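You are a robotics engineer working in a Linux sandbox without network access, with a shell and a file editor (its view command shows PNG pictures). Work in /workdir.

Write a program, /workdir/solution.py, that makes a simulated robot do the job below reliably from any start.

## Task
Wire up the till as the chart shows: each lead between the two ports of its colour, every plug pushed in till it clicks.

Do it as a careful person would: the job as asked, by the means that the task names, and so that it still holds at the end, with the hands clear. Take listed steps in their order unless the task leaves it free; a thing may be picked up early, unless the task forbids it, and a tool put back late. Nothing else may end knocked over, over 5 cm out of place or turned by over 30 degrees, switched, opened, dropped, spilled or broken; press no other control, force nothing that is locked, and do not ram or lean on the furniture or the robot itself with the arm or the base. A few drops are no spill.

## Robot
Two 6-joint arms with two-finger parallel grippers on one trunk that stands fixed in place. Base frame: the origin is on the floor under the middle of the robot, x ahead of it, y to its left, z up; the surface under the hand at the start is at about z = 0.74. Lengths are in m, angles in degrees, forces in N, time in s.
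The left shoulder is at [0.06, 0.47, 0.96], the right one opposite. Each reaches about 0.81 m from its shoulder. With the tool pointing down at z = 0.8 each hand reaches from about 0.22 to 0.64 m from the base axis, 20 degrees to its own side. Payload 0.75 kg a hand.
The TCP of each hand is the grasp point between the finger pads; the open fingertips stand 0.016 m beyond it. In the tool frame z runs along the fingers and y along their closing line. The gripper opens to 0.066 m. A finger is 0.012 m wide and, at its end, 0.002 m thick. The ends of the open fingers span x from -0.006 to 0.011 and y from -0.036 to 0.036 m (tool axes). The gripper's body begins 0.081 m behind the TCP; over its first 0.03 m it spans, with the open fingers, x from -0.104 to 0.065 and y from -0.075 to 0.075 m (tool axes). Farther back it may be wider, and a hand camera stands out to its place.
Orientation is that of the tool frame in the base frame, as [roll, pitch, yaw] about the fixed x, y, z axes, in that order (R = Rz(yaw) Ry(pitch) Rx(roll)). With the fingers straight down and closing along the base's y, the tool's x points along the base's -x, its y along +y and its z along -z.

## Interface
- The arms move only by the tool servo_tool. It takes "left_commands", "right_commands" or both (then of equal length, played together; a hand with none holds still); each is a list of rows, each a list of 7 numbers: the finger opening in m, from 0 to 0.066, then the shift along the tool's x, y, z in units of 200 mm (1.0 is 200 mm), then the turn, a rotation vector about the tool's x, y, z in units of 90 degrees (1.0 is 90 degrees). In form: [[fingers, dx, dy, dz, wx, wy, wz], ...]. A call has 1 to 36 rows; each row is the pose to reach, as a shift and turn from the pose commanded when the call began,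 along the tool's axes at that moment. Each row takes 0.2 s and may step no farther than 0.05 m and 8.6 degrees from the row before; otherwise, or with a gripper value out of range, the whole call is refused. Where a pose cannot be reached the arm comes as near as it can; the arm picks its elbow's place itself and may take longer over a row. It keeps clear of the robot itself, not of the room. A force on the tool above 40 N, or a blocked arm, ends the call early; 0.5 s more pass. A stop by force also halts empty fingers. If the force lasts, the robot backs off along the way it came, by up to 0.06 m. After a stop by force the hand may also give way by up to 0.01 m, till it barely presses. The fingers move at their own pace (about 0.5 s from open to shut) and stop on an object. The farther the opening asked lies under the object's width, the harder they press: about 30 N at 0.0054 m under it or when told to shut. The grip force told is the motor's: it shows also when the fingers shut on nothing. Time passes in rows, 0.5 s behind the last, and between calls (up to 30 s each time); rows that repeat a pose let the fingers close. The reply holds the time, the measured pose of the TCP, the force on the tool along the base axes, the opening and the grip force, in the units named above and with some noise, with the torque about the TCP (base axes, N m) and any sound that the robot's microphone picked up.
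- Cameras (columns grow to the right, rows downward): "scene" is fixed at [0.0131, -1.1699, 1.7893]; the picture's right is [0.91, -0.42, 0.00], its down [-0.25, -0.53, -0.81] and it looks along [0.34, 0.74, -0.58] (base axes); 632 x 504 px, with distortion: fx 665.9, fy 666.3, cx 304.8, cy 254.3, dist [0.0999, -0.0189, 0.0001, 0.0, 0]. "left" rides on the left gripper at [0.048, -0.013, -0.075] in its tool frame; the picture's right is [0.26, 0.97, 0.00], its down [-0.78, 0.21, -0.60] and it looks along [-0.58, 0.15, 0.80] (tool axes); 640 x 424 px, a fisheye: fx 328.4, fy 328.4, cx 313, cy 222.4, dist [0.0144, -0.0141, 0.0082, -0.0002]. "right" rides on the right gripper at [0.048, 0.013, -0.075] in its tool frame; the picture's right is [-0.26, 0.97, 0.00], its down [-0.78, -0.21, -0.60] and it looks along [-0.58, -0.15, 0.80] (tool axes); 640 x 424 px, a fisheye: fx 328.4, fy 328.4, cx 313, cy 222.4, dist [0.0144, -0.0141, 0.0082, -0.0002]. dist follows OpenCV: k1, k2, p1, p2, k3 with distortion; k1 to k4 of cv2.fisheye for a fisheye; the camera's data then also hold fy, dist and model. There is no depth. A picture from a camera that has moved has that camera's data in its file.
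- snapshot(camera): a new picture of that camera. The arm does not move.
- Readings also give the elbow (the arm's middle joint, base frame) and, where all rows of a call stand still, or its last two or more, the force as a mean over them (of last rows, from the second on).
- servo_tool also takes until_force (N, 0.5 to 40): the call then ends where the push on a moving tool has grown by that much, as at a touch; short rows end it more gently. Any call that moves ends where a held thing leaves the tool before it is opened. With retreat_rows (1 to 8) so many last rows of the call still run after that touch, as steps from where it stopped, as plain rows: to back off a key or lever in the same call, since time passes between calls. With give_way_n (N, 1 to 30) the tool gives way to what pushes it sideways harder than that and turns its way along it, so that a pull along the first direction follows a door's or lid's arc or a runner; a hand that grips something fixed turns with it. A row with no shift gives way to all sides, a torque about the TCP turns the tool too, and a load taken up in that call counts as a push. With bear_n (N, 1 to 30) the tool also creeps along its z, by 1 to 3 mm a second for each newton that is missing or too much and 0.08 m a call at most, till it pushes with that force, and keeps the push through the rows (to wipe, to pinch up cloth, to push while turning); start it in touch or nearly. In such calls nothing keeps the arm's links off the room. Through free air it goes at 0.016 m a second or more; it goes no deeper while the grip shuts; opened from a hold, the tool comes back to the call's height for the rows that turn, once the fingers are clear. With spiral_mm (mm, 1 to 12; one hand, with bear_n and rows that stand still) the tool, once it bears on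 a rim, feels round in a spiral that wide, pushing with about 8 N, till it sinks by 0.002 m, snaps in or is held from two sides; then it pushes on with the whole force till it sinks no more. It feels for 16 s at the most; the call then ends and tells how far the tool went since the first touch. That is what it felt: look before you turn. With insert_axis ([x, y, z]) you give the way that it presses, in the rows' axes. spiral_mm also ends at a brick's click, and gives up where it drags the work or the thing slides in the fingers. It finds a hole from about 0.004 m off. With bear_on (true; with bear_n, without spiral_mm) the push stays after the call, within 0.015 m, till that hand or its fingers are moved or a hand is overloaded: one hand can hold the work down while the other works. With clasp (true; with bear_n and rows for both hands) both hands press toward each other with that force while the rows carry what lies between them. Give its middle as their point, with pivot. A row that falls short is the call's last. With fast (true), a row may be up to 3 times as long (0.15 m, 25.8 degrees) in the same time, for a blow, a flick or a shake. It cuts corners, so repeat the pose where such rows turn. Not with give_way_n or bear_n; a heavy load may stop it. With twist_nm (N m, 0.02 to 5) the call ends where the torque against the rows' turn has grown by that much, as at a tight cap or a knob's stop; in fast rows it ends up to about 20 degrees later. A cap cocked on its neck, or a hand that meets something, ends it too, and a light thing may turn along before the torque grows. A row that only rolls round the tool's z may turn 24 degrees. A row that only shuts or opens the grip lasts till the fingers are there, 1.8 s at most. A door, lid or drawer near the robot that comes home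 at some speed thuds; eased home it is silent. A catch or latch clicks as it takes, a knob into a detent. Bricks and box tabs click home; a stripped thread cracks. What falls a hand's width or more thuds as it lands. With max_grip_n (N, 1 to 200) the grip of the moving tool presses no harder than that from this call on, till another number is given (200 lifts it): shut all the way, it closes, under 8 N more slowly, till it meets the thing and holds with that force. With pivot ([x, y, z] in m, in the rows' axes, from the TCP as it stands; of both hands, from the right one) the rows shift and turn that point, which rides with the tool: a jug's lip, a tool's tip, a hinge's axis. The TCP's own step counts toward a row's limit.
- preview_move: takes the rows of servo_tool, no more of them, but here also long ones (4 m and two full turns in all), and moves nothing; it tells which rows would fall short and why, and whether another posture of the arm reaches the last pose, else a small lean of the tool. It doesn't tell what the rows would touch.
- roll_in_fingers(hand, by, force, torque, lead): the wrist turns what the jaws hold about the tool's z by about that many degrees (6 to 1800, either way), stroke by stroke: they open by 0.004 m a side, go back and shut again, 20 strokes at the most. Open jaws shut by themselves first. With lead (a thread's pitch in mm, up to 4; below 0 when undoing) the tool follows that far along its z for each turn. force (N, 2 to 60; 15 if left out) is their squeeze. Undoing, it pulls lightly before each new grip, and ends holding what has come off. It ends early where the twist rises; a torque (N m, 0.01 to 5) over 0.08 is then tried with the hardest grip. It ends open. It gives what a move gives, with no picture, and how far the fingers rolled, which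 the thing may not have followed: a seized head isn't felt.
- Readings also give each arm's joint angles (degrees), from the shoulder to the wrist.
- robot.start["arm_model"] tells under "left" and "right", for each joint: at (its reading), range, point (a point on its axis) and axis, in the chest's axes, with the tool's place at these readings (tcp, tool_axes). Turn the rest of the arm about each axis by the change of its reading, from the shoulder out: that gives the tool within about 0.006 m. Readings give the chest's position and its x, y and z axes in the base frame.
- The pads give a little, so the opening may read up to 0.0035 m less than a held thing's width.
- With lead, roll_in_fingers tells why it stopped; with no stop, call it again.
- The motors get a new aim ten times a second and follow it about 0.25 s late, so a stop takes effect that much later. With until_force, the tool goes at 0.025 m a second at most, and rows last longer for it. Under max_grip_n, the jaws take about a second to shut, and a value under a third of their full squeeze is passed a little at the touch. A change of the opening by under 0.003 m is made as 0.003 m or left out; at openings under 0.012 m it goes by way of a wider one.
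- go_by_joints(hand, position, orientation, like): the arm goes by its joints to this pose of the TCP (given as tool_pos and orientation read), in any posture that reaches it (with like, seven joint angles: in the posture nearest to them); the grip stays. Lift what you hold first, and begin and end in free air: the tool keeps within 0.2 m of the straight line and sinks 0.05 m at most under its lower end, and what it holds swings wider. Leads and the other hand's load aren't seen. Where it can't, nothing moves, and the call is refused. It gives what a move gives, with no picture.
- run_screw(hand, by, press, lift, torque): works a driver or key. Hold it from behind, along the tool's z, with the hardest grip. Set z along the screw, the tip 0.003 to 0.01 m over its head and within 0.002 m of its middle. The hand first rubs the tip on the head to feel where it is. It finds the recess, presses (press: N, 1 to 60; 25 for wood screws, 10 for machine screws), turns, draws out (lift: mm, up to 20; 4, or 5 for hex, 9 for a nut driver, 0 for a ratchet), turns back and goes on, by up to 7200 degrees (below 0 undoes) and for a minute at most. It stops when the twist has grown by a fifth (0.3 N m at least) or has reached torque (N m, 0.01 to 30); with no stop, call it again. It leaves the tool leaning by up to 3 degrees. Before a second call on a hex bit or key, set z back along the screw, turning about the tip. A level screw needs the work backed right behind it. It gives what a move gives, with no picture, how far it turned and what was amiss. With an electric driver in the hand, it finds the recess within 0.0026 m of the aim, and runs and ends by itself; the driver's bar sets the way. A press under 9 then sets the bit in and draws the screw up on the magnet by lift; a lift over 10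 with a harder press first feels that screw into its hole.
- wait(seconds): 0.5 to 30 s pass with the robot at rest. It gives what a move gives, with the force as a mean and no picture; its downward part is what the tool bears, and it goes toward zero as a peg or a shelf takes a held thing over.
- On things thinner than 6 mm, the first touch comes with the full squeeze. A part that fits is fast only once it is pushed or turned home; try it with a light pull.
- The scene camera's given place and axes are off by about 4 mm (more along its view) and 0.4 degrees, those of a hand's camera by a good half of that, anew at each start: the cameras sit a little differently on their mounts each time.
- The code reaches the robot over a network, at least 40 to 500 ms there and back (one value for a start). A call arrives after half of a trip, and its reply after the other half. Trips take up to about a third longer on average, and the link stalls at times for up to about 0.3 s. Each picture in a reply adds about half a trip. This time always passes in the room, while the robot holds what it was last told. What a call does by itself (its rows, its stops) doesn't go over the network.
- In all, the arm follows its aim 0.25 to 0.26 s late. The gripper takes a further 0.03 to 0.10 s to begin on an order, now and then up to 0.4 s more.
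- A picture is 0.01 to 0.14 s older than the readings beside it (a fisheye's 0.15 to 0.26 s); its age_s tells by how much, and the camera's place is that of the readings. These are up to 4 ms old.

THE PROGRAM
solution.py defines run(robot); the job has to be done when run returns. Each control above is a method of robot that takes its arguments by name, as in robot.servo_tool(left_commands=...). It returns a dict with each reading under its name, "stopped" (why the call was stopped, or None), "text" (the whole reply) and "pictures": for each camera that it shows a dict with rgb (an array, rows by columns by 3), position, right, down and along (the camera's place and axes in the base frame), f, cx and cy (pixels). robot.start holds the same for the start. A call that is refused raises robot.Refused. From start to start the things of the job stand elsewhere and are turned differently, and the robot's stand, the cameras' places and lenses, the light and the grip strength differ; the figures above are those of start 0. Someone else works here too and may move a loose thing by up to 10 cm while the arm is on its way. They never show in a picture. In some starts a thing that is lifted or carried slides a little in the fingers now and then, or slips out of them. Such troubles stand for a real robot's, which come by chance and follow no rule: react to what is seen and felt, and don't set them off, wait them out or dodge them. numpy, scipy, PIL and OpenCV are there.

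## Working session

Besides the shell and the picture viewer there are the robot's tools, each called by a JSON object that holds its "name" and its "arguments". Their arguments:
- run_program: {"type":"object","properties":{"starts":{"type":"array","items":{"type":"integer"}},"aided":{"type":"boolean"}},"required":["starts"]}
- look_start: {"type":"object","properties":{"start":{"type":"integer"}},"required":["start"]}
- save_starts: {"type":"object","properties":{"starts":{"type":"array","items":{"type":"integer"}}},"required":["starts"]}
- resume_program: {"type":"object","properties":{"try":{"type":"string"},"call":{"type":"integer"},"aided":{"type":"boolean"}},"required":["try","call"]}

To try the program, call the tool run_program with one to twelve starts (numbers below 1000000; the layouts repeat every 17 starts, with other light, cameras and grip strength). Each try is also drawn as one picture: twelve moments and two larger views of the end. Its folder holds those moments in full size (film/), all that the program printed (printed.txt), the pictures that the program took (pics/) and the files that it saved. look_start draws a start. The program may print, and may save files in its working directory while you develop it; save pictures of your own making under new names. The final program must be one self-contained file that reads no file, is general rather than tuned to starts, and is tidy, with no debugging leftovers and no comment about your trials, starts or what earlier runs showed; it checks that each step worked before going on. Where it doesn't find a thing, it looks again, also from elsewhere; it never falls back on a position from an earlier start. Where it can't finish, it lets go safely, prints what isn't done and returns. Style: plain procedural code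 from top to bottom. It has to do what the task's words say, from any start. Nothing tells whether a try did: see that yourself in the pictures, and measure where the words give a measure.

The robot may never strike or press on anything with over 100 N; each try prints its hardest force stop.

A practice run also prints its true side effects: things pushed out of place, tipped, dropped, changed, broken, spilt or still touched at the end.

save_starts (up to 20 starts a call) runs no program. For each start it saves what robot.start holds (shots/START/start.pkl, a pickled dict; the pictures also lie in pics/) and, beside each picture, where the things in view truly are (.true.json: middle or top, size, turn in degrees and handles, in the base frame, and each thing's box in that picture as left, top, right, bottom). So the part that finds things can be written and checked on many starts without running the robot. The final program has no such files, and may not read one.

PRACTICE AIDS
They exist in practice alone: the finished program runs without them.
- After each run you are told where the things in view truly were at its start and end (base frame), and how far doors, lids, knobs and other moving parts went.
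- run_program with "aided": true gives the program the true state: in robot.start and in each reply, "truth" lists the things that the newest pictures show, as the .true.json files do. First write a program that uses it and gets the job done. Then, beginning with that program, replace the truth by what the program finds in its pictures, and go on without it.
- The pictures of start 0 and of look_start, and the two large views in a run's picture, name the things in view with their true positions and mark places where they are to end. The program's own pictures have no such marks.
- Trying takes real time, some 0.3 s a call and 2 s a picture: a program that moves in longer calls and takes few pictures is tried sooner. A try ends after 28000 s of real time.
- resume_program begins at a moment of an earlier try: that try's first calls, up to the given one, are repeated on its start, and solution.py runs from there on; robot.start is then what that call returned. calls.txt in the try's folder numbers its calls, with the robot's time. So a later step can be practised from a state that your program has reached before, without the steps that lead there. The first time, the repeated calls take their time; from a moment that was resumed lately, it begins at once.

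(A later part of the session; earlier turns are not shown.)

```bash
cd /workdir; cat src/e_plan.py src/g_main.py
```

```text
# ---------------------------------------------------------------- choosing grips and places

def tool_at_port(port, held, depth, off=(0.0, 0.0)):
    """The tool's pose with the held plug's tip this deep in the port; below zero it is before the face."""
    colour = port["colour"]
    return port_pose(port) @ frame((depth - BODY[colour][0] - TIP[colour], *off)) @ inverse(held)


def port_room(hand, port, held):
    """The joints' room in degrees while the held plug goes into the port; below zero it cannot be done."""
    home = tool_at_port(port, held, TIP[port["colour"]])
    if clearance(apply(home, hand_points(0.03)), obstacles()) < 0.003:
        return -1.0
    before, inside, beyond = (joint_room(readings_for(hand, tool_at_port(port, held, depth))) for depth in (-0.05, 0.015, 0.025))
    return min(before, inside, max(beyond, 0.1))


def held_as_planned(tilt, along=-0.004):
    """A plug's pose in the tool's frame, when the fingers have it at this tilt and this spot."""
    return inverse(frame([along, 0, 0] - tool_turn(0, tilt * RAD) @ PAD, tool_turn(0, tilt * RAD)))


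def grip_opening(plug, grip):
    width = 2 * BOOT[1] if grip["along"] <= BY_BOOT else 2 * BODY[plug["colour"]][2 if plug["on_side"] else 1]
    return width + grip["spare"]


def grasp_pose(plug, grip):
    """The tool's pose with the fingers on either side of the plug and their tips at the table."""
    yaw = heading(plug["pose"]) + np.pi * grip["reverse"]
    turn = tool_turn(yaw, grip["tilt"] * RAD, grip["lean"] * RAD)
    pose = frame(apply(plug["pose"], np.array([grip["along"], 0, 0])) - turn @ PAD, turn)
    under = plug["pose"][2, 3] - BODY[plug["colour"]][1 if plug["on_side"] else 2]
    floor = np.clip(under, TABLE_Z - 0.003, TABLE_Z + 0.001)
    up = rot_z(yaw) @ rot_x(grip["lean"] * RAD)[:, 2]
    return shifted(pose, up / up[2] * (floor - apply(pose, finger_points(grip_opening(plug, grip), 4))[:, 2].min()))


def grip_trouble(plug, grip):
    """What speaks against a grip where the plug lies: little room for the joints, or things under the fingers."""
    pose, opening = grasp_pose(plug, grip), grip_opening(plug, grip)
    room = min(joint_room(readings_for(grip["hand"], backed(pose, back))) for back in (0, 0.07))
    if room < 0:
        return np.inf
    points = np.vstack([hand_points(opening) - [0, 0, back] for back in (0, 0.015, 0.035, 0.07)])
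    fixed = hand_room(grip["hand"], pose, points, obstacles())
    if fixed < 0.003 or apply(pose, GRIPPER)[:, 2].min() < TABLE_Z + 0.008:
        return np.inf
    others = [plug_box(p["colour"], p["pose"]) for plugs in LOOSE.values() for p in plugs if gap(p["pose"], plug["pose"]) > 0.008]
    others += [(seated(port) @ frame((-0.04, 0, -0.003)), (0.015, 0.004, 0.005)) for port in PORTS if port["wired"]]
    loose = clearance(apply(pose, points), others) if others else 1.0
    across = np.linspace((opening - grip["spare"]) / 2 + 0.001, opening / 2 + 0.003, 5)
    swept = np.array([(x, side * y, 0.014) for x in np.linspace(-0.006, 0.012, 8) for y in across for side in (-1, 1)])
    cords = cords_at(apply(pose, swept))
    own = cords == COLOURS.index(plug["colour"]) + 1
    return (0.12 * max(0, 8 - room) + 150 * max(0, 0.01 - fixed) + 1200 * max(0, 0.003 - loose) + min(5, 40 * own.mean())
            + min(9, 70 * np.mean((cords > 0) & ~own)) + sum(2.5 * likeness(plug, grip, *miss) for miss in MISSES))


def likeness(plug, grip, missed_pose, missed_grip):
    """How much a grip resembles one that has failed."""
    if gap(plug["pose"], missed_pose) > 0.02:
        return 0.0
    return np.mean([grip[key] == missed_grip[key] for key in ("hand", "tilt", "lean", "reverse", "along")]) ** 3


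def port_cost(plug, port):
    """A lead stays uncrossed if its left plug goes to its left port."""
    ports = empty_ports(plug["colour"])
    others = [p for p in LOOSE[plug["colour"]] if gap(p["pose"], plug["pose"]) > 0.008]
    if len(ports) < 2 or not others:
        return 0.0
    is_left = rot_z(heading(plug["pose"]))[:, 1] @ (plug["pose"] - others[0]["pose"])[:3, 3] > 0
    return 0.0 if is_left == (port is ports[0]) else 1.0


def tilts_to_take(hand, colour):
    """The tilts at which this hand can take a plug from the other one and on to a port."""
    return [tilt for tilt in (15, 20, 25, 30) if any(port_room(hand, port, held_as_planned(tilt)) > 3 for port in empty_ports(colour))]


def choose_grip(plug, hands=HANDS):
    """The best grip for a plug: one that takes it straight to a port, or to the other hand if it is on edge,
    or else one to lay it somewhere better."""
    leans, alongs, grips = (0, 10, -10, 20, -20, 30, -30), (-0.004, -0.009, 0.003, 0.009, BY_BOOT), []
    if "only cord" in plug:
        leans, alongs = leans[:3], alongs[-1:]
    for hand in hands:
        passes = plug["on_side"] and tilts_to_take(other_hand(hand), plug["colour"])
        for tilt, lean, spare in itertools.product((35, 30, 25, 20) if passes else (), (0, -10, 10, -20 * SIDE[hand]), (0.014, 0.008)):
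            grips.append({"hand": hand, "tilt": tilt, "lean": lean, "reverse": False, "along": BY_CORD, "spare": spare,
                          "port": None, "cost": 0.05 * (35 - tilt) + 0.07 * abs(lean) + 0.5 * (spare < 0.01)})
        for tilt in (25, 20, 30, 15, 35, 10, 40, 45, 0, -10, -20):
            ways = [(port_cost(plug, port) + 0.12 * max(0, 8 - room), port) for port in empty_ports(plug["colour"])
                    for room in [port_room(hand, port, held_as_planned(tilt))] if room > 0 and tilt >= 10 and not plug["on_side"]]
            way_cost, port = min(ways, key=lambda way: way[0], default=(0, None))
            for lean, reverse, along, spare in itertools.product(leans, (False, True), alongs, (0.014, 0.008)):
                direct = port is not None and abs(lean) <= 20 and not reverse and abs(along + 0.003) < 0.007
                cost = way_cost + 0.02 * abs(tilt - 25) if direct else 3.5 + 0.02 * abs(tilt - (0 if plug["on_side"] else 15))
                cost += 0.07 * abs(lean) + 0.5 * reverse + 70 * abs(along + 0.004) + 0.5 * ((spare < 0.01) != (abs(lean) > 15))
                grips.append({"hand": hand, "tilt": tilt, "lean": lean, "reverse": reverse, "along": along, "spare": spare,
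                              "port": port if direct else None, "cost": cost})
    best = None
    for grip in sorted(grips, key=lambda grip: grip["cost"]):
        if best and grip["cost"] >= best["cost"]:
            break
        grip["cost"] += grip_trouble(plug, grip)
        if grip["cost"] < (best["cost"] if best else np.inf):
            best = grip
    return best


def cord_cells(colour):
    """The cells of the table before the devices on which this colour lies."""
    return (CORDS == COLOURS.index(colour) + 1) & (GRID[..., 0] < min(face[0, 3] for face in FACES.values()) - 0.04)


def cord_stretches(colour, end):
    """Straight stretches of a colour's cord, each as the plug whose boot it might be, pointing toward the lead's end."""
    cells, stretches = GRID[cord_cells(colour)], []
    for cell in cells[::4]:
        around = cells[np.linalg.norm(cells - cell, axis=1) < 0.015, :2]
        spreads, axes = np.linalg.eigh(np.cov(around.T, bias=True))
        way = axes[:, 1] * np.sign(axes[:, 1] @ (end - cell)[:2])
        pose = lying_plug(colour, *around.mean(axis=0), np.arctan2(way[1], way[0]), False) @ frame((-BY_BOOT, 0, -0.001))
        if spreads[0] < 0.0025 ** 2 and spreads[1] > 0.006 ** 2 and all(gap(pose, other["pose"]) > 0.01 for other in stretches):
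            stretches.append({"colour": colour, "on_side": False, "pose": pose, "only cord": True})
    return stretches


def cord_end(colour):
    """Where a cord meets its loose plug. A hidden plug is taken to be where much of its colour shows, or by the deck."""
    if LOOSE[colour]:
        return apply(LOOSE[colour][0]["pose"], np.array([-BODY[colour][0] - BOOT[0], 0, 0]))
    cells = cord_cells(colour)
    likely = cells * (ndimage.uniform_filter(np.float32(cells), 9) + 6 * np.clip(DECK[0] + 0.05 - GRID[..., 0], 0, 0.06))
    return GRID.reshape(-1, 3)[likely.argmax()]


def along_cord(colour, end, stretches):
    """How far these stretches lie from the end of a lead, along its cord; a gap in the cord counts for more than its length."""
    spots = [apply(stretch["pose"], np.array([BY_BOOT, 0, 0])) for stretch in stretches]
    points = np.vstack([end, *spots, GRID[cord_cells(colour)]])[:, :2]
    steps = cdist(points, points)
    return dijkstra(steps * (1 + (steps / 0.02) ** 2), indices=0)[1:1 + len(spots)]


def choose_stretch(colour, hands):
    """A stretch of cord as near as may be to the loose end of a lead, the grip for it, and how far it lies from that end."""
    end = cord_end(colour)
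    stretches, best = cord_stretches(colour, end), (np.inf,)
    for along, stretch in sorted(zip(along_cord(colour, end, stretches), stretches), key=lambda pair: pair[0]):
        cost = 9 * np.tanh(abs(along - 0.04) / 0.25)
        grip = choose_grip(stretch, hands) if cost + 5 < best[0] else None
        if grip and cost + grip["cost"] < best[0]:
            best = (cost + grip["cost"], stretch, grip, along)
    if best[0] == np.inf:
        LOOSE[colour].clear()
        raise RuntimeError(f"the {colour} lead cannot be taken")
    return best[1:]


def has_room(hand, pose, points, boxes):
    return joint_room(readings_for(hand, pose)) > 2 and hand_room(hand, pose, points, boxes) > 0.008


def choose_pull(hand, stretch, pose, along):
    """The shift that takes a stretch of cord, gripped at this pose and so far along from the lead's end,
    to where its plug trails into the open."""
    colour, end, held = stretch["colour"], cord_end(stretch["colour"]), apply(pose, PAD)
    boxes, points, best = obstacles(), hand_points(0.02), (np.inf, np.zeros(3))
    trail, slack = min(along, np.linalg.norm(held - end) + 0.03), min(along - 0.12, spare_cord(colour, stretch["pose"]))
    for shift in np.array([*itertools.product(np.arange(-0.16, 0.17, 0.02), np.arange(-0.16, 0.17, 0.02), [0])]):
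        drawn = max(0, np.linalg.norm(held + shift - end) - trail)
        plug = end + drawn * unit(held + shift - end)
        cost = max(0, 0.08 - drawn) + max(0, 0.29 - plug[0]) + max(0, 0.09 - clearance(plug[None], device_boxes()))
        cost += 0.05 * np.linalg.norm(shift) + 3 * max(0, slack - spare_cord(colour, shifted(stretch["pose"], shift)))
        visits = [shifted(pose, shift), shifted(pose, shift + [0, 0, 0.055]), shifted(pose, shift / 2 + [0, 0, 0.055])]
        if cost < best[0] and all(has_room(hand, visit, points, boxes) for visit in visits):
            best = (cost, shift)
    return best[1]


def tool_at_rest(colour, held, spot, roll):
    """The tool's pose with the held plug at a spot (x, y, heading), rolled, and it or the gripper just on the table."""
    pose = frame([spot[0], spot[1], TABLE_Z], rot_z(spot[2]) @ rot_x(roll)) @ inverse(held)
    lowest = min(apply(pose, finger_points(0.02))[:, 2].min(), apply(pose, GRIPPER)[:, 2].min() - 0.008,
                 apply(pose @ held, plug_points(colour)[0])[:, 2].min())
    return shifted(pose, (0, 0, TABLE_Z + 0.0005 - lowest))


def choose_rest(hand):
    """Where to lay the held plug so that a hand can take it on toward a port: the tool's pose there.
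    A plug on edge is tipped over, by turns to one side and to the other."""
    load = ARM[hand]["load"]
    colour, on_side, held = load["colour"], load["on_side"], load["pose"]
    ports = [load["port"]] if load["port"] else empty_ports(colour)
    takers = [(h, grip) for p in ports for h in HANDS for grip in map(held_as_planned, (15, 25, 35)) if port_room(h, p, grip) > 3]
    if on_side:
        takers = [(h, held_as_planned(25, BY_CORD)) for h in HANDS if tilts_to_take(other_hand(h), colour)] or takers
    others = [p for plugs in LOOSE.values() for p in plugs]
    boxes, points, here = obstacles(others), hand_points(0.035), true_tool(hand) @ held
    own = (CORDS == COLOURS.index(colour) + 1) & (len(empty_ports(colour)) < 2)
    space = ndimage.distance_transform_edt((CORDS == 0) | own) * CELL
    yaws, spots = np.r_[-135, -90, -60:61:20, 90, 135, 180] * RAD, []
    for x, y, yaw in itertools.product(np.arange(0.27, 0.48, 0.02), np.arange(-0.4, 0.36, 0.02), yaws):
        plug = lying_plug(colour, x, y, yaw, False)
        axis = apply(plug, np.array([[a, 0, 0] for a in (-0.04, -0.02, 0, 0.02)]))
        cells = np.round((axis[:, :2] - GRID[0, 0, :2]) / CELL).astype(int)
        cost = 100 * max(0, 0.035 - space[cells[:, 0], cells[:, 1]].min()) + 4 * gap(plug, here) + 15 * max(0, 0.32 - x)
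        cost += 0.5 * np.arccos(np.clip(plug[:3, 0] @ here[:3, 0], -1, 1)) + 80 * max(0, 0.04 - spare_cord(colour, plug))
        cost += 4 * (abs(yaw) > 65 * RAD) + 1.5 * sum(gap(plug, rest) < 0.035 for laid, rest in RESTS if laid == colour)
        spots.append((cost, (x, y, yaw), plug, axis))
    over = 48 * RAD * (-1) ** sum(laid == colour for laid, _ in RESTS)
    rolls, best = [(over, 0), (-over, 1), (0, 1.5)] if on_side else [(0, 0)], (np.inf, None)
    for cost, spot, plug, axis in sorted(spots, key=lambda s: s[0]):
        if cost >= best[0]:
            break
        cost += 80 * max(0, 0.045 - clearance(axis, boxes)) + 60 * max(0, 0.07 - clearance(axis, device_boxes()))
        if cost >= best[0]:
            continue
        rooms = [min(min(joint_room(readings_for(h, pose)), 700 * clearance(apply(pose, GRIPPER), boxes))
                     for swerve in (-0.6, 0.6) for pose in [plug @ frame(turn=rot_z(swerve)) @ inverse(grip)]) for h, grip in takers]
        cost += 0.3 * np.clip(12 - max(rooms, default=0), 0, 20)
        for roll, more in rolls:
            pose = tool_at_rest(colour, held, spot, roll + on_side * np.sign(here[2, 1]) * np.pi / 2)
            visits = [pose, backed(pose, 0.03), backed(pose, 0.07), shifted(pose, (0, 0, 0.025)), shifted(pose, (0, 0, 0.05))]
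            if cost + more < best[0] and all(has_room(hand, visit, points, boxes) for visit in visits):
                best = (cost + more, pose)
    if best[1] is None:
        raise RuntimeError(f"there is no place to lay the {colour} plug")
    RESTS.append((colour, best[1] @ held))
    return best[1]


def choose_meeting(giver):
    """Where the hands meet, each leaning out to its own side, to pass on a plug that is held on edge:
    the plug's pose there, in the giver's tool frame, and in the taker's."""
    load, taker = ARM[giver]["load"], other_hand(giver)
    given = load["pose"] @ frame(turn=rot_x(np.pi * (load["pose"][1, 2] * SIDE[giver] > 0)))
    taken = shifted(held_as_planned(min(tilts_to_take(taker, load["colour"])), -0.002), (0, 0, -0.003))
    boxes, points, here, best = obstacles(), hand_points(0.03), true_tool(giver) @ given, (np.inf, None)
    for x, y, z, yaw, pitch, roll in itertools.product((0.29, 0.33, 0.37), (-0.14, -0.07, 0, 0.07, 0.14), (0.83, 0.87),
                                                       (-30, 0, 30), (20, 40), (30, 45, 60)):
        plug = frame((x, y, z), rot_z(yaw * RAD) @ rot_y(pitch * RAD) @ rot_x(SIDE[giver] * roll * RAD))
        visits = [(hand, backed(plug @ inverse(held), back)) for hand, held in ((giver, given), (taker, taken)) for back in (0, 0.07)]
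        room = min(joint_room(readings_for(hand, pose)) for hand, pose in visits)
        cost = 0.2 * max(0, 15 - room) + 4 * gap(plug, here) + 80 * max(0, 0.03 - spare_cord(load["colour"], plug))
        if room > 2 and cost < best[0] and all(hand_room(hand, pose, points, boxes) > 0.015 for hand, pose in visits):
            best = (cost, plug)
    if best[1] is None:
        raise RuntimeError(f"the hands have no room to pass on the {load['colour']} plug")
    return best[1], given, taken


def choose_hold(hand):
    """The tool's pose with its fingertips on the printer's lid, clear of the other hand. None if there is no room."""
    boxes, points, side, best = obstacles(), hand_points(0.004), SIDE[hand], (0.015, None)
    for spot, yaw, tilt, roll in itertools.product(((0.1, 0.02), (0.075, 0.03), (0.06, 0.042)), range(0, 91, 10),
                                                   (10, 25, 40, 50, 60), range(-90, 91, 30)):
        place = apply(FACES["printer"], np.array([spot[0], spot[1] * side, DEVICES["printer"]["boxes"][1][3] - PORT_Z]))
        pose = backed(frame(place, tool_turn(-side * yaw * RAD, tilt * RAD) @ rot_z(roll * RAD)), 0.016)
        room = 0.01 + 0.003 * min(joint_room(readings_for(hand, shifted(pose, (0, 0, up)))) for up in (0.04, -0.03))
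        if room > best[0]:
            room = min(room, clearance(apply(pose, GRIPPER), boxes), arm_room(hand, apply(pose, points)), 0.05)
            best = max(best, (room, pose), key=lambda hold: hold[0])
    return best[1]


# ---------------------------------------------------------------- the job

def urgency(plug):
    """A plug that lies close to a device or to the deck is best taken before other leads get in the way."""
    place = plug["pose"][:3, 3]
    return np.clip(150 * (0.09 - clearance(place[None], device_boxes())), 0, 6) + np.clip(300 * (DECK[0] + 0.076 - place[0]), 0, 14)


def next_plug(robot, rounds):
    """The plug to take next, and the grip for it: easy ones first, and a lead that is begun before the others."""
    open_colours = [colour for colour in COLOURS if empty_ports(colour)]
    ranks = {colour: 2.5 * len(empty_ports(colour)) + 0.5 * ORDER.index(colour) + 2 * max(0, rounds[colour] - 4)
             for colour in open_colours}
    first = min(ranks, key=ranks.get)
    if not LOOSE[first]:
        rounds[first] += 1
        search(robot, first)
    plugs = [plug for colour in open_colours for plug in LOOSE[colour] if sum(gap(plug["pose"], pose) < 0.02 for pose, _ in MISSES) < 4]
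    choices = [(ranks[plug["colour"]] + grip["cost"] - urgency(plug), plug, grip) for plug in plugs
               for grip in [choose_grip(plug)] if grip and grip["cost"] < 9 + rounds[plug["colour"]]]
    if not LOOSE[first] or not choices:
        rounds[first] += 1
        fetch(robot, first)
        raise RuntimeError(f"the {first} lead had to be moved first")
    return min(choices, key=lambda choice: choice[0])[1:]


def empty_hands(robot):
    """After a mishap: a plug that is still held is laid down, and both hands come up clear of things."""
    for hand, arm in ARM.items():
        if arm["load"] and arm["width"] < CORD_WIDTHS[0]:
            arm["load"] = None
        if true_tool(hand)[2, 3] < 0.8:
            ease_off(robot, hand)
            if not arm["load"] and arm["opening"] == 0:
                set_fingers(robot, hand, arm["width"] + 0.012)
            if arm["load"]:
                go_straight(robot, hand, shifted(true_tool(hand), -0.03 * (true_tool(hand) @ arm["load"]["pose"])[:3, 0]))
            draw_back(robot, hand, 0.045)
        if arm["load"]:
            lay_down(robot, hand)
        arm["opening"] = max(arm["opening"], 0.03)


def wire_up(robot):
    rounds = dict.fromkeys(COLOURS, 0)
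    for _ in range(40):
        try:
            empty_hands(robot)
            if all(port["wired"] for port in PORTS):
                inspect(robot)
            if all(port["wired"] for port in PORTS) or any(port["tries"] > 10 for port in PORTS):
                return
            for port in PORTS:
                if port["lost"]:
                    find_again(robot, port)
            plug, grip = next_plug(robot, rounds)
            rounds[plug["colour"]] += 1
            hand = pick(robot, plug, grip)
            for port in ports_in_reach(hand)[:1]:
                plug_in(robot, hand, port)
        except (RuntimeError, robot.Refused) as trouble:
            print(f"Trying again: {trouble}.")


def job(robot):
    for hand in HANDS:
        set_up_arm(robot.start, hand)
    try:
        survey(robot)
        wire_up(robot)
    except (RuntimeError, robot.Refused) as trouble:
        print(f"Giving up: {trouble}.")
    try:
        empty_hands(robot)
        for hand in HANDS:
            take_turn(robot, hand)
    except (RuntimeError, robot.Refused) as trouble:
        print(f"The hands could not be cleared: {trouble}.")
    for port in PORTS:
        if not port["wired"]:
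            print(f"Not done: the {port['colour']} port of the {port['device']} has no plug.")
```

```bash
cd /workdir; cat src/f_act.py
```

```text
# ---------------------------------------------------------------- looking for things

def view_from(robot, hand, place):
    take_turn(robot, hand)
    travel(robot, hand, post(hand, *place))
    return look(robot, hand)


def survey(robot):
    """Looks over the table with both hands' cameras, learns the arms' errors and finds the devices and the plugs."""
    views = []
    for places in (POSTS[:6], POSTS[6:]):
        views += [view_from(robot, hand, place) for hand in HANDS[::-1] for place in places]
        marks = calibrate(views)
        if place_devices(marks, views):
            for view in views:
                take_in(view)
            find_snags(views)
            return
    raise RuntimeError("the eight ports were not all found")


def search(robot, colour):
    """Looks from one post after another, near the colour's cord first, till one of its loose plugs shows."""
    cord = GRID[CORDS == COLOURS.index(colour) + 1]
    middle = np.median(cord, axis=0) if len(cord) else np.zeros(3)
    for hand, place in sorted(itertools.product(HANDS, POSTS), key=lambda p: gap(post(p[0], *p[1]), frame(middle))):
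        take_in(view_from(robot, hand, place))
        if LOOSE[colour]:
            return


def forget(plug):
    LOOSE[plug["colour"]] = [p for p in LOOSE[plug["colour"]] if gap(p["pose"], plug["pose"]) > 0.013]


def posts_before(pose):
    """The nearer hand, and the posts from which it can look at this spot on a device's face."""
    hand = min(HANDS, key=lambda hand: gap(pose, frame(ARM[hand]["shoulder"])))
    x, y = pose[:2, 3] * [1, SIDE[hand]]
    near = [(max(x - back, 0.3), y + aside, 0.88, 0, 35) for back in (0.12, 0.17) for aside in (0, 0.06, -0.06)]
    return hand, [place for place in near if joint_room(readings_for(hand, post(hand, *place))) > 0] + POSTS


def find_again(robot, port):
    """Looks at a device from before it, and then from the posts, till its port shows."""
    hand, places = posts_before(port_pose(port))
    for place in places:
        take_in(view_from(robot, hand, place))
        if not port["lost"]:
            return
    port["lost"] = False
    raise RuntimeError(f"the {port['colour']} port of the {port['device']} was not found again")


def inspect(robot):
    """Looks at every port with the fingers wide open, so that a plug that has come out again is noticed."""
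    for port in PORTS:
        hand, places = posts_before(port_pose(port))
        ARM[hand]["opening"] = 0.066
        take_in(view_from(robot, hand, places[0]))


def sight(robot, hand, plug, swerve):
    """The plug as a new picture shows it, if it has not moved far or turned by more than so many degrees."""
    view, colour = look(robot, hand), plug["colour"]
    near = [p for p in take_in(view) if p["colour"] == colour and gap(p["pose"], plug["pose"]) < 0.02]
    seen = [p for p in near if p["pose"][:3, 0] @ plug["pose"][:3, 0] >= np.cos(swerve * RAD)]
    if seen:
        return min(seen, key=lambda p: gap(p["pose"], plug["pose"]))
    pose, rim = fit(view, colour, plug_rim, plug["pose"], (0.003, 0.003, 0.003, 3, 3, 3), (10, 7, 4, 3, 2, 1.5))
    filled = plug_look(view, colour, pose)[0]
    if filled > 0.55 and rim + 0.04 * filled > 0.067:
        return dict(plug, pose=pose)
    if not near:
        forget(plug)
    raise RuntimeError(f"the {colour} plug is not where it was")


def sight_in_air(view, colour, guess):
    """The pose of a plug that is held by its cord near this pose."""
    fits = []
    for turn in itertools.product((0, -25, 25), (0, -15, 15, -30, 30), (0, -15, 15, -30, 30)):
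        swung = guess @ twist_frame(np.r_[CORD_END, np.array(turn) * RAD]) @ frame(-CORD_END)
        pose, rim = fit(view, colour, plug_rim, swung, (0.003, 0.004, 0.004, 8, 8, 8), (12, 8, 5, 3, 2, 1.5))
        fits.append((rim + 0.03 * plug_look(view, colour, pose)[0] - 0.4 * gap(pose, guess), pose))
    merit, pose = max(fits, key=lambda f: f[0])
    if merit < 0.065:
        raise RuntimeError(f"the {colour} plug does not show in the air")
    return pose


def squared(held, on_side):
    """A plug's pose in the tool's frame as shut fingers leave it: in the middle, with its sides along the pads."""
    pitch = np.arctan2(held[2, 0], -held[0, 0])
    return frame(held[:3, 3] * [1, 0, 1], tool_turn(0, pitch).T @ rot_x(on_side * np.pi / 2 + (held[0, 0] > 0) * np.pi))


def without(view, colour, doubtful):
    """The view less these points of a colour's outline."""
    return dict(view, edges={colour: [part[~doubtful] for part in view["edges"][colour]]})


def off_finger(view, colour, side):
    """How many pixels each point of a colour's outline lies off that finger's edge, toward the other finger."""
    hand = view["hand"]
    ends = apply(inverse(view["camera"]) @ true_tool(hand, view["joints"]), (FINGER_EDGE + [0, ARM[hand]["width"] / 2, 0]) * [1, side, 1])
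    return view["edges"][colour][0] @ unit(np.cross(*ends)) * -side * view["lens"]["f"]


def check_load(view):
    """Measures how the held plug sits in the fingers. False if the picture does not show that clearly."""
    arm = ARM[view["hand"]]
    load, tool, fits = arm["load"], true_tool(view["hand"], view["joints"]), []
    colour, near = load["colour"], np.sign(arm["mount"][1, 3])
    if arm["width"] < 0.014:
        view = without(view, colour, off_finger(view, colour, near) < MARGIN)
    spread = np.array([0.003, 0.002, 0.003, 0.5, 5, 0.5])[[0, 2, 1, 3, 5, 4] if load["on_side"] else range(6)]
    for pitch, x, z in itertools.product((0, -12, 12, -25, 25, -40, 40), (0, -0.004, 0.004), (0, 0.004, -0.004)):
        slid = frame(PAD + [x, 0, z], rot_y(pitch * RAD)) @ frame(-PAD) @ squared(load["pose"], load["on_side"])
        pose, rim = fit(view, colour, plug_rim, tool @ slid, spread)
        body, boot, _ = plug_look(view, colour, pose)
        fits.append((rim + 0.03 * body + 0.02 * boot, pose))
        if fits[0][0] > 0.095:
            break
    merit, pose = max(fits, key=lambda f: f[0])
    if merit > 0.075:
        load["pose"] = inverse(tool) @ pose
    return merit > 0.075


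def check_port(view, port):
    """Measures where the port is, by the part of its rim that neither the fingers nor the held plug cut off.
    False if the picture does not show it near its place."""
    colour, fits = port["colour"], []
    camera = inverse(true_tool(view["hand"], view["joints"]) @ ARM[view["hand"]]["load"]["pose"]) @ view["camera"]
    hidden = plug_rim(colour, camera[:3, 3], view["edges"][colour][0] @ camera[:3, :3].T)[0] < 0.0012
    view = without(view, colour, hidden | (np.minimum(off_finger(view, colour, 1), off_finger(view, colour, -1)) < MARGIN))
    for x, y in itertools.product((0, 0.006, -0.006), (0, 0.004, -0.004, 0.008, -0.008)):
        guess = port_pose(port) @ frame((x, y, 0))
        fits.append(fit(view, colour, plate_rim, guess, (0.005, 0.005, 0.001, 0.3, 0.3, 1)))
        if fits[0][1] > 0.06:
            break
    pose, rim = max(fits, key=lambda f: f[1])
    if rim > 0.035:
        sight_line = (pose - view["camera"])[:3, 3]
        note_port(port, shifted(pose, 0.5 * sight_line * (PORT_Z - pose[2, 3]) / min(sight_line[2], -0.04)))
    return rim > 0.035


def near_cords(mask):
    """The middle lines of what is as thick in a picture as a cord at the fingertips."""
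    thick = ndimage.distance_transform_edt(mask)
    return (thick > 5.5) & (thick > ndimage.maximum_filter(thick, 3) - 0.6) & (ndimage.maximum_filter(thick, 25) < 11)


def caught_cord(low, high):
    """Whether another lead's cord has come up with the fingers: it shows beside them before and after lifting, as thick as ever."""
    hand = high["hand"]
    tips = to_pixels(high["lens"], apply(inverse(high["camera"]) @ true_tool(hand, high["joints"]), PAD))
    near = cv2.circle(np.zeros(high["wood"].shape, np.uint8), np.int32(tips).tolist(), 75, 1, -1) > 0
    return any(np.sum(near & near_cords(mask) & ndimage.binary_dilation(near_cords(low["mask"][colour]), iterations=12)) > 3
               for colour, mask in high["mask"].items() if colour != ARM[hand]["load"]["colour"])


def by_body(hand):
    """Whether the fingers' opening fits the held plug's body lying flat, and whether it fits it on edge."""
    arm = ARM[hand]
    return [abs(arm["width"] + 0.001 - 2 * half) < 0.0018 for half in BODY[arm["load"]["colour"]][1:]]


# ---------------------------------------------------------------- handling a plug

def lift(robot, plug, grip, widths):
    """Shuts the fingers on a plug or a cord and lifts it. Gives the picture from up there.
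    What is not within these widths, or may have another lead pinched in with it, is left on the table."""
    hand, pose = grip["hand"], grasp_pose(plug, grip)
    arm = ARM[hand]
    go_straight(robot, hand, backed(pose, 0.012), backed(pose, 0.004), step=0.006)
    set_down(robot, hand, pose)
    set_fingers(robot, hand, 0.0)
    if widths[0] < arm["width"] < widths[1]:
        pose, low = true_tool(hand), look(robot, hand)
        held = inverse(pose) @ plug["pose"]
        arm["load"] = {"colour": plug["colour"], "on_side": plug["on_side"], "port": grip["port"], "firm": False,
                       "pose": shifted(held, (0, -held[1, 3], 0)) if grip["along"] == BY_CORD else squared(held, plug["on_side"])}
        points, boxes = hand_points(arm["width"]), obstacles()
        rises = [shifted(backed(pose, back), (0, 0, 0.055 + back * pose[2, 2])) for back in (0, 0.03, 0.06)]
        go_straight(robot, hand, max(rises, key=lambda rise: min(0.005, *(hand_room(hand, stop, points, boxes)
                                                                           for stop in between(pose, rise, 0.015, 1)))))
        high = look(robot, hand)
        if arm["width"] < widths[0]:
            arm["load"] = None
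            raise RuntimeError(f"the {plug['colour']} lead slipped out of the fingers")
        arm["load"]["tangled"] = caught_cord(low, high)
        if not arm["load"]["tangled"] or grip["along"] > BY_BOOT and any(by_body(hand)):
            return high
        go_straight(robot, hand, shifted(pose, (0, 0, 0.004)), step=0.012)
    let_go(robot, hand, max(arm["width"] + 0.008, grip_opening(plug, grip)))
    raise RuntimeError(f"the fingers did not shut on the {plug['colour']} lead alone")


def hand_over(robot, giver):
    """Passes a plug that is on edge, and held by its cord, to the other hand, which takes it by its wide sides. Gives that hand."""
    taker, load = other_hand(giver), ARM[giver]["load"]
    colour, (plug, given, taken) = load["colour"], choose_meeting(giver)
    ARM[taker]["opening"], opening = PEEK, 2 * BODY[colour][1] + 0.014
    travel(robot, giver, plug @ inverse(given))
    plug = true_tool(giver) @ given
    travel(robot, taker, backed(plug @ inverse(taken), 0.07))
    try:
        for back in (0.025, 0.003):
            plug = sight_in_air(look(robot, taker), colour, plug)
            ARM[taker]["opening"] = opening
            go_straight(robot, taker, backed(plug @ inverse(taken), back), step=0.008)
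        nudge(robot, taker, plug @ inverse(taken))
        set_fingers(robot, taker, 0.0)
        ARM[taker]["load"] = dict(load, on_side=False, pose=squared(inverse(true_tool(taker)) @ plug, False))
        if not by_body(taker)[0]:
            raise RuntimeError(f"the {taker} fingers did not shut on the {colour} plug's wide sides")
    except RuntimeError:
        let_go(robot, taker, opening)
        raise
    let_go(robot, giver, 0.016)
    take_turn(robot, taker)
    return taker


def pick(robot, plug, grip):
    """Takes the plug off the table. Gives the hand that then has it; that arm's load tells how it is held."""
    hand, colour = grip["hand"], plug["colour"]
    arm = ARM[hand]
    MISSES.append((plug["pose"], grip))
    take_turn(robot, hand)
    arm["opening"] = PEEK
    travel(robot, hand, backed(grasp_pose(plug, grip), 0.07))
    plug = sight(robot, hand, plug, 180)
    planned = MISSES.pop()[1]
    grip = choose_grip(plug, [hand])
    MISSES.append((plug["pose"], grip or planned))
    if grip is None or grip["cost"] > planned["cost"] + 5:
        raise RuntimeError(f"the {hand} hand cannot take the {colour} plug well")
    arm["opening"] = grip_opening(plug, grip)
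    if abs(frame_twist(inverse(true_tool(hand)) @ backed(grasp_pose(plug, grip), 0.07)) / np.repeat([0.015, 0.2], 3)).max() > 1:
        travel(robot, hand, backed(grasp_pose(plug, grip), 0.07))
    go_straight(robot, hand, backed(grasp_pose(plug, grip), 0.022))
    if grip["along"] == BY_CORD:
        lift(robot, plug, grip, CORD_WIDTHS)
        forget(plug)
        hand = hand_over(robot, hand)
        view = look(robot, hand)
    else:
        plug = sight(robot, hand, plug, 20)
        view = lift(robot, plug, grip, (0.003, 2 * BODY[colour][1] + 0.005))
        forget(plug)
    MISSES.pop()
    load = ARM[hand]["load"]
    flat, edgewise = by_body(hand)
    if flat or edgewise:
        load["on_side"], load["pose"] = not flat, squared(load["pose"], not flat)
    load["firm"] = check_load(view) and (flat or edgewise) and not load["tangled"]
    return hand


def let_go(robot, hand, opening):
    """Opens the fingers, draws them back and looks at what they have left."""
    ease_off(robot, hand)
    ARM[hand]["load"] = None
    set_fingers(robot, hand, opening)
    draw_back(robot, hand, 0.065)
    view = look(robot, hand)
    take_in(view)
    return view


def lay_down(robot, hand):
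    """Lays the held plug on the table, where it is easy to take to its port."""
    arm = ARM[hand]
    take_turn(robot, hand)
    rest = choose_rest(hand)
    travel(robot, hand, shifted(rest, (0, 0, 0.045)))
    try:
        go_straight(robot, hand, shifted(rest, (0, 0, 0.005)), step=0.012)
        set_down(robot, hand, shifted(rest, (0, 0, 0.001)))
    finally:
        let_go(robot, hand, max(arm["width"], 2 * BODY[arm["load"]["colour"]][1]) + 0.012)


def fetch(robot, colour):
    """Takes a lead by its cord near the loose end, and draws a plug that is hidden or hard to take into the open."""
    hands = HANDS
    for _ in range(2):
        stretch, grip, along = choose_stretch(colour, hands)
        hands = hand, = [grip["hand"]]
        take_turn(robot, hand)
        ARM[hand]["opening"] = PEEK
        travel(robot, hand, backed(grasp_pose(stretch, grip), 0.07))
        take_in(look(robot, hand))
    MISSES.append((stretch["pose"], grip))
    seen = [other for other in cord_stretches(colour, apply(stretch["pose"], np.array([0.1, 0, 0])))
            if gap(other["pose"], stretch["pose"]) < 0.012]
    if not seen:
        raise RuntimeError(f"the {colour} cord is not where it was")
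    stretch = min(seen, key=lambda other: gap(other["pose"], stretch["pose"]))
    pose = grasp_pose(stretch, grip)
    goal = shifted(pose, choose_pull(hand, stretch, pose, along))
    ARM[hand]["opening"] = grip_opening(stretch, grip)
    lift(robot, stretch, grip, CORD_WIDTHS)
    LOOSE[colour].clear()
    try:
        go_straight(robot, hand, shifted(goal, (0, 0, 0.055)), shifted(goal, (0, 0, 0.008)), step=0.012)
    finally:
        let_go(robot, hand, 0.03)


def ports_in_reach(hand):
    """The empty ports that the held plug can go into, held as it is; the one it is meant for comes first."""
    load = ARM[hand]["load"]
    shallow = apply(inverse(load["pose"]), finger_points(0, 4))[:, 2].min() > 0.002
    if not load["firm"] or load["on_side"] or shallow or load["pose"][0, 0] > -0.55 or load["pose"][2, 0] < 0.05:
        return []
    ports = [port for port in empty_ports(load["colour"]) if port_room(hand, port, load["pose"]) > -1
             and (port is load["port"] or spare_cord(load["colour"], seated(port)) > 0)]
    return sorted(ports, key=lambda port: port is not load["port"])


def held_tip(hand):
    """Where the held plug's tip is in the tool's frame."""
    load = ARM[hand]["load"]
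    return apply(load["pose"], np.array([BODY[load["colour"]][0] + TIP[load["colour"]], 0, 0]))


def tip_in_port(hand, port):
    return apply(inverse(port_pose(port)) @ true_tool(hand), held_tip(hand))


def line_up(robot, hand, port, off):
    """Brings the plug up before the port, measuring both anew on the way. False if it has to be taken anew."""
    load = ARM[hand]["load"]
    travel(robot, hand, tool_at_port(port, load["pose"], -0.062, off + [0, 0.008]))
    for depth, above in ((-0.042, 0.004), (-0.026, 0.002)):
        go_straight(robot, hand, tool_at_port(port, load["pose"], depth, off + [0, above]), step=0.008)
        view = look(robot, hand)
        load["firm"] = check_load(view)
        if not any(other is port for other in ports_in_reach(hand)):
            return False
        if not check_port(view, port):
            port["lost"] = True
            raise RuntimeError(f"the {port['colour']} port of the {port['device']} is not where it was")
    return True


def creep(robot, hand, port, shift):
    """Moves the aim by a shift along the port's axes.
    The shoulder and the elbow have much play, so they only ever turn the way that leads into the port."""
    arm, axes = ARM[hand], port_pose(port)[:3, :3]
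    step, inward = (readings_for(hand, shifted(true_tool(hand), axes @ s)) - arm["joints"] for s in (shift, [0.001, 0, 0]))
    way = np.r_[np.sign(step[0]) if abs(step[0]) > 0.05 * RAD else arm["way"][0], np.sign(inward[1:3]), arm["way"][3:]]
    step[1:3] *= step[1:3] * way[1:3] > 0
    step += 0.6 * (way != arm["way"]) * way * (LAG[1] - LAG[0])
    arm["way"] = way
    step_aim(robot, hand, step)


def touch(robot, hand, port, off):
    """Creeps along the port's axis by sight till the tip meets something."""
    arm = ARM[hand]
    free = [arm["force"]]
    while len(free) < 15 and (tip := tip_in_port(hand, port))[0] < -0.004:
        creep(robot, hand, port, [np.clip(-0.4 * tip[0], 0.002, 0.005), *0.6 * (off - tip[1:])])
        free.append(arm["force"])
    for _ in range(14):
        tip = tip_in_port(hand, port)
        if (np.median(free[-4:], axis=0) - arm["force"]) @ port_pose(port)[:3, 0] > 1.2 or tip[0] > 0.005:
            return
        creep(robot, hand, port, [0.001, *0.4 * (off - tip[1:])])


def clicked():
    """Whether a plug has been heard to snap home, and not to pop out again."""
    sounds = " ".join(HEARD)
    return sounds.rfind("snap") > sounds.rfind("pop")


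def press(robot, hand, port, wiggle, rises, spare=0.0, way=0.022):
    """Works the plug in with a wiggle, which takes much less force than a plain push, and for this way (m) at the most.
    Round by round the push grows by these rises (N), or else by what is spare while the plug makes little headway.
    True if the plug has entered but is not home yet."""
    arm, inward = ARM[hand], port_pose(port)[:3, 0]
    first = depth = tip_in_port(hand, port)[0]
    moved = sag = 0.0
    for count, rise in enumerate(rises):
        extra = min(1.2, spare) if moved < 0.0005 and not rise else 0.0
        spare -= extra
        sag, sagged = max(0, -0.0015 - tip_in_port(hand, port)[2]), sag
        shift = inward * moved + [0, 0, 2.3 * sag - 2 * sagged]
        step = readings_for(hand, shifted(true_tool(hand), shift)) - arm["joints"]
        step += (rise + extra) * inward @ jacobian(hand, held_tip(hand)) / STIFFNESS
        aim = pose_for(hand, joints_for(hand, arm["aim"]) + step)
        send(robot, hand, [aim @ frame(turn=rot_z(angle)) for angle in wiggle] + [aim] * 2)
        moved = max(0, tip_in_port(hand, port)[0] - depth)
        depth += moved
        entered = depth > 0.005 or depth - first > 0.003
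        if clicked() or depth - first > way or count >= 4 and not entered:
            break
    return entered and not clicked()


def press_home(robot, hand, port):
    """Presses till the click. The printer is light, so for a hard push the other hand holds it down, if there is room for that."""
    helper, light = other_hand(hand), port["device"] == "printer"
    hold = choose_hold(helper) if light else None
    if hold is None:
        wide = light and port["tries"] % 2 == 0
        press(robot, hand, port, WIDE_WIGGLE if wide else WIGGLE, (3, 2) + (0,) * 22, DEVICES[port["device"]]["push"] - 5,
              0.027 if wide else TIP[port["colour"]] + 0.007)
    elif press(robot, hand, port, WIGGLE, (3, 2, 0, 0, 0), way=TIP[port["colour"]]):
        ARM[helper]["opening"] = 0.004
        travel(robot, helper, shifted(hold, (0, 0, 0.04)))
        try:
            go_straight(robot, helper, shifted(hold, (0, 0, -0.004)), step=0.008)
            step_aim(robot, helper, np.array([0, 0, -14]) @ jacobian(helper, PAD) / STIFFNESS)
            press(robot, hand, port, FINE_WIGGLE, (4, 4, 2, 2, 0, 2, 0, 0), way=0.012)
            ease_off(robot, hand)
        finally:
            ease_off(robot, helper)
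            go_straight(robot, helper, shifted(hold, (0, 0, 0.04)))
            take_turn(robot, hand)


def pull_out(robot, hand, port):
    here, outward = true_tool(hand), -port_pose(port)[:3, 0]
    angles = np.tile(WIGGLE, 2 if tip_in_port(hand, port)[0] > 0.005 else 0)
    wiggles = [shifted(here, outward * 0.0003 * k) @ frame(turn=rot_z(angle)) for k, angle in enumerate(angles)]
    go_straight(robot, hand, *wiggles, shifted(here, outward * 0.04), step=0.005)


def plug_in(robot, hand, port):
    """Puts the held plug into the port, or backs away with it if that fails."""
    arm = ARM[hand]
    for _ in range(4):
        off = np.array(AIM_OFFSETS[port["tries"] % len(AIM_OFFSETS)])
        if not line_up(robot, hand, port, off):
            return
        port["tries"] += 1
        HEARD.clear()
        touch(robot, hand, port, off)
        try:
            press_home(robot, hand, port)
        except RuntimeError as trouble:
            print(f"The push was cut short: {trouble}.")
        ease_off(robot, hand)
        if clicked():
            port["wired"] = True
            let_go(robot, hand, arm["width"] + 0.011)
            return
        pull_out(robot, hand, port)
```

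```bash
cd /workdir; cp -r src src_bak_073; cat dev/ed.py; cat dev/q.py; cat dev/trace.py | head -80; cat dev/s.sh; ls runs | tail -8
```

```text
import re
def sub(path, old, new):
    path='/workdir/src/'+path; s=open(path).read(); assert s.count(old)==1,(path,old,s.count(old)); open(path,'w').write(s.replace(old,new))
def cut(path, name, new):
    path='/workdir/src/'+path; s=open(path).read(); m=re.search(r'^def '+name+r'\(.*?(?=^def |^# ----|\Z)',s,re.S|re.M); assert m,name
    open(path,'w').write(s[:m.start()]+(new.strip('\n')+'\n\n\n' if new else '')+s[m.end():])
_send=send
def send(*a,**k):
    if len(LOG)>CAP: raise SystemError('budget')
    return _send(*a,**k)
CAP=900
trace('fetch',lambda r,c:c,lambda x,r,c:[ps(p) for p in LOOSE[c]])
trace('inspect',None,lambda x,r:[p['wired'] for p in PORTS])
def main(robot): job(robot)
_cc=caught_cord
def caught_cord(*a):
    x=_cc(*a)
    if x: print('    caught_cord')
    return x
trace('find_snags',None,lambda x,*a:{c:s for c,s in SNAGS.items() if s})
trace('choose_stretch',None,lambda x,c,h:f'{ps(x[0])} {gs(x[1])} along {x[2]:.3f}')
trace('choose_rest',None,lambda x,h:pp(RESTS[-1][1]))
trace('choose_meeting',None,lambda x,h:pp(x[0]))
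trace('sight_in_air',None,lambda x,v,c,g:f"{v['hand']} {pp(x)} {(frame_twist(inverse(g)@x)*[1e3,1e3,1e3,1/RAD,1/RAD,1/RAD]).round(1)} {truth(c+' plug') or ''}")
trace('choose_pull',None,lambda x,h,s,p,a:f'{x} from {pp(p)}')
import contextlib
def main(robot):
    with open('trace.txt','w') as f, contextlib.redirect_stdout(f):
        try: job(robot)
        except Exception: traceback.print_exc(file=f)
    t=open('trace.txt').read()
    print([int(p['wired']) for p in PORTS],'retries',t.count('Trying again'),'presses',t.count('PRESS'),'Traceback' in t)
# ---- development only: tracing
def state(): return copy.deepcopy(dict(ARM=ARM,FACES=FACES,PORTS=PORTS,LOOSE=LOOSE,MISSES=MISSES,SNAGS=SNAGS,RESTS=RESTS))
_keep=Rec.keep
def _keep2(s,name,kw,r):
    d=_keep(s,name,kw,r); d.pop('arm'); d['state']=state()
    for p in d['pictures'].values():
        if 'rgb' in p: p['png']=cv2.imencode('.png',np.ascontiguousarray(p.pop('rgb')))[1]
    if name=='snapshot': d['cords']=np.uint8(CORDS)
    if r.get('stopped') or 'reach' in r.get('text','') or r.get('heard'): print(f'   [{len(LOG)}] !! stopped={r.get("stopped")} heard={r.get("heard")}',[l for l in r['text'].split('\n') if 'reach' in l or 'measured one' in l][:2])
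    return d
Rec.keep=_keep2
def gs(g): return None if g is None else f"{g['hand']} t{g['tilt']} l{g['lean']} {'REV ' if g['reverse'] else ''}a{g['along']*1000:.0f} s{g['spare']*1000:.0f} -> {g['port'] and g['port']['device']} {g['cost']:.1f}"
def ps(p): return f"{p['colour']}{' SIDE' if p['on_side'] else ''} {pp(p['pose'])}"
def hs(hand):
    l=ARM[hand]['load']
    return None if not l else f"{(l['pose'][:3,3]*1000).round(1)} tilt {np.degrees(np.arctan2(l['pose'][2,0],-l['pose'][0,0])):.1f} side {l['on_side']} firm {l['firm']} w {ARM[hand]['width']}"
def now(): return [d['time_s'] for d in LOG if 'time_s' in d][-1]
def truth(key):
    for d in LOG[::-1]:
        if d['pictures']: return [(t['centre'],t.get('yaw'),t.get('tilt')) for t in d.get('truth',[]) if key in t['name']]
def trace(name,before=None,after=None):
    f=globals()[name]
    def g(*a,**k):
        if before: print(f'[{len(LOG)-1}] t={now()} {name}',before(*a,**k))
        r=f(*a,**k)
        if after: print(f'[{len(LOG)-1}]    {name} ->',after(r,*a,**k))
        return r
    globals()[name]=g
def errs(): return ' | '.join(f"{h} {(e[:6]/RAD).round(1)} {(e[6:9]*1000).round(1)} {(e[9:12]/RAD).round(2)} {(e[12:15]*1000).round(1)} {(e[15:]/RAD).round(2)}" for h in HANDS for e in [ARM[h]['errors']])
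trace('survey',None,lambda r,*a: errs()+'\n'+'\n'.join(f'      {n} {pp(f)}' for n,f in FACES.items())+'\n'+'\n'.join('      '+ps(p) for v in LOOSE.values() for p in v))
trace('search',lambda r,c:c)
trace('pick',lambda r,p,g:ps(p)+' '+gs(g),lambda x,r,p,g:x+' '+hs(x))
trace('find_again',lambda r,p:p['device']+pp(port_pose(p)),lambda x,r,p:pp(port_pose(p)))
trace('sight',None,lambda x,r,h,p,s:f"{ps(x)} rim {x['rim']:.3f} {truth(p['colour']+' plug') or ''}")
trace('grasp_pose') if 0 else None
trace('check_load',None,lambda x,v:f"{x} {hs(v['hand'])}")
trace('check_port',None,lambda x,v,p:f"{x} {pp(port_pose(p))} tip {(tip_in_port(v['hand'],p)*1000).round(1) if ARM[v['hand']]['load'] else ''}")
trace('lay_down',lambda r,h:hs(h),lambda x,r,h:[ps(p) for v in LOOSE.values() for p in v])
trace('plug_in',lambda r,h,p:f"{h} {p['device']} {p['colour']} room {port_room(h,p,ARM[h]['load']['pose']):.0f}",lambda x,r,h,p:p['wired'])
_touch=touch; _press=press; _creep=creep; FREE=[0]
def tr(key,near):
    T=[t for d in LOG[::-1] if d['pictures'] for t in d.get('truth',[]) if key in t['name']][:2 if 'plug' in key else 1]
    if not T: return None
    t=min(T,key=lambda t:np.linalg.norm(t['centre']-near)); return t['centre'],t['yaw']+90,t['tilt'],t['foot_top_z']
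def rel(port):
    p=tr(port['colour']+' plug',port_pose(port)[:3,3]); d=tr(port['device'],port_pose(port)[:3,3])
    if not p or not d: return '?'
    R=rot_z(d[1]*RAD); half={'printer':0.09,'scale':0.1,'till':0.1,'cash drawer':0.142}[port['device']]; v=(np.array(p[0])-d[0])@R
    return f"TRUE depth {1000*(v[0]+half+0.015+0.005+TIP[port['colour']]/2):.1f} y {1000*(v[1]-port['offset']):.1f} z {p[0][2]} plug yaw {p[1]} tilt {p[2]} dev {d[0][:2]} {d[1]}"
def spy(f,name,robot,hand,port,*a,**kk):
    global send
    rec=[]; ax=port_pose(port)[:3,:3]; old=send; F0=[]; lead0=joints_for(hand,ARM[hand]['aim'])-ARM[hand]['joints']
    def n(*b,**k):
        old(*b,**k); t=tip_in_port(hand,port); arm=ARM[hand]
        if name=='TOUCH':
            if t[0]<-0.003 or not F0: F0.append(arm['force']); FREE[0]=np.median(F0[-4:],axis=0)
            rec[:]=['%.1f,%.1f,%.1f'%tuple(t*1000)+'(%.1f)'%((FREE[0]-arm['force'])@ax[:,0])]
        else:
            F=np.linalg.solve(jacobian(hand,held_tip(hand))[:,:3].T,(STIFFNESS*(joints_for(hand,arm['aim'])-arm['joints']-lead0))[:3])@ax
            rec.append('%.1f(%.0f)'%(t[0]*1000,t[2]*1000)); rec_last[:]=[(t*1000).round(1),((FREE[0]-arm['force'])@ax).round(0),round(np.linalg.norm(arm['force']))]
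    rec_last=[]; send=n; r=None
    try: r=f(robot,hand,port,*a,**kk)
    finally: send=old; print(f'[{len(LOG)-1}]    {name}',port['device'],port['colour'],hand,' '.join(rec).replace('-0,','0,'),*rec_last,'=>',clicked())
    return r
_note=note_port
def note_port(port,pose):
    if gap(port_pose(port),pose)>0.006: print(f'[{len(LOG)-1}]    MOVED',port['device'],port['colour'],pp(port_pose(port)),'->',pp(pose))
    _note(port,pose)
def touch(robot,hand,port,off): return spy(_touch,'TOUCH',robot,hand,port,off)
def press(robot,hand,port,*a,**k):
    r=spy(_press,'PRESS',robot,hand,port,*a,**k)
    if 'truth' in LOG[0]:
        listen(robot.snapshot(camera=hand)); print('         ',rel(port))
    return r
def restore(path,call):
    L=pickle.load(open(path+'/log.pkl','rb')); S=L[call+1]['state']
    ARM.update(S['ARM']); FACES.update(S['FACES']); LOOSE.update(S['LOOSE']); SNAGS.update(S.get('SNAGS',{})); RESTS[:]=S.get('RESTS',[]); MISSES[:]=S['MISSES']; PORTS[:]=S['PORTS']; [p.setdefault('lost',False) for p in PORTS]
    CORDS[:]=[d['cords'] for d in L[:call+2] if 'cords' in d][-1]
#!/bin/bash
# short story of a run
cd /workdir; d=$(ls -d runs/${1}* | tail -1); echo $d; grep -E "t=[0-9.]+ (pick|fetch|search|find_again|plug_in)|Trying|!! stopped=stopped|reach|MOVED|PRESS|pop|Not done|Giving|lay_down ->|snags" $(ls $d/trace.txt $d/printed.txt 2>/dev/null | tail -1) | sed -E 's/ +/ /g; s/t=[0-9.]+ //; s/Trying again: /  X /; s/\[ /[/g' | awk -v a=${2:-0} -v b=${3:-9999} '{ if (match($0,/\[[0-9]+\]/)) n=substr($0,RSTART+1,RLENGTH-2)+0; if (n>=a && n<=b) print }' | cut -c1-${4:-150}
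070_start2
071_start2
072_start2
073_start19
073_start27
073_start30
073_start32
073_start33
```

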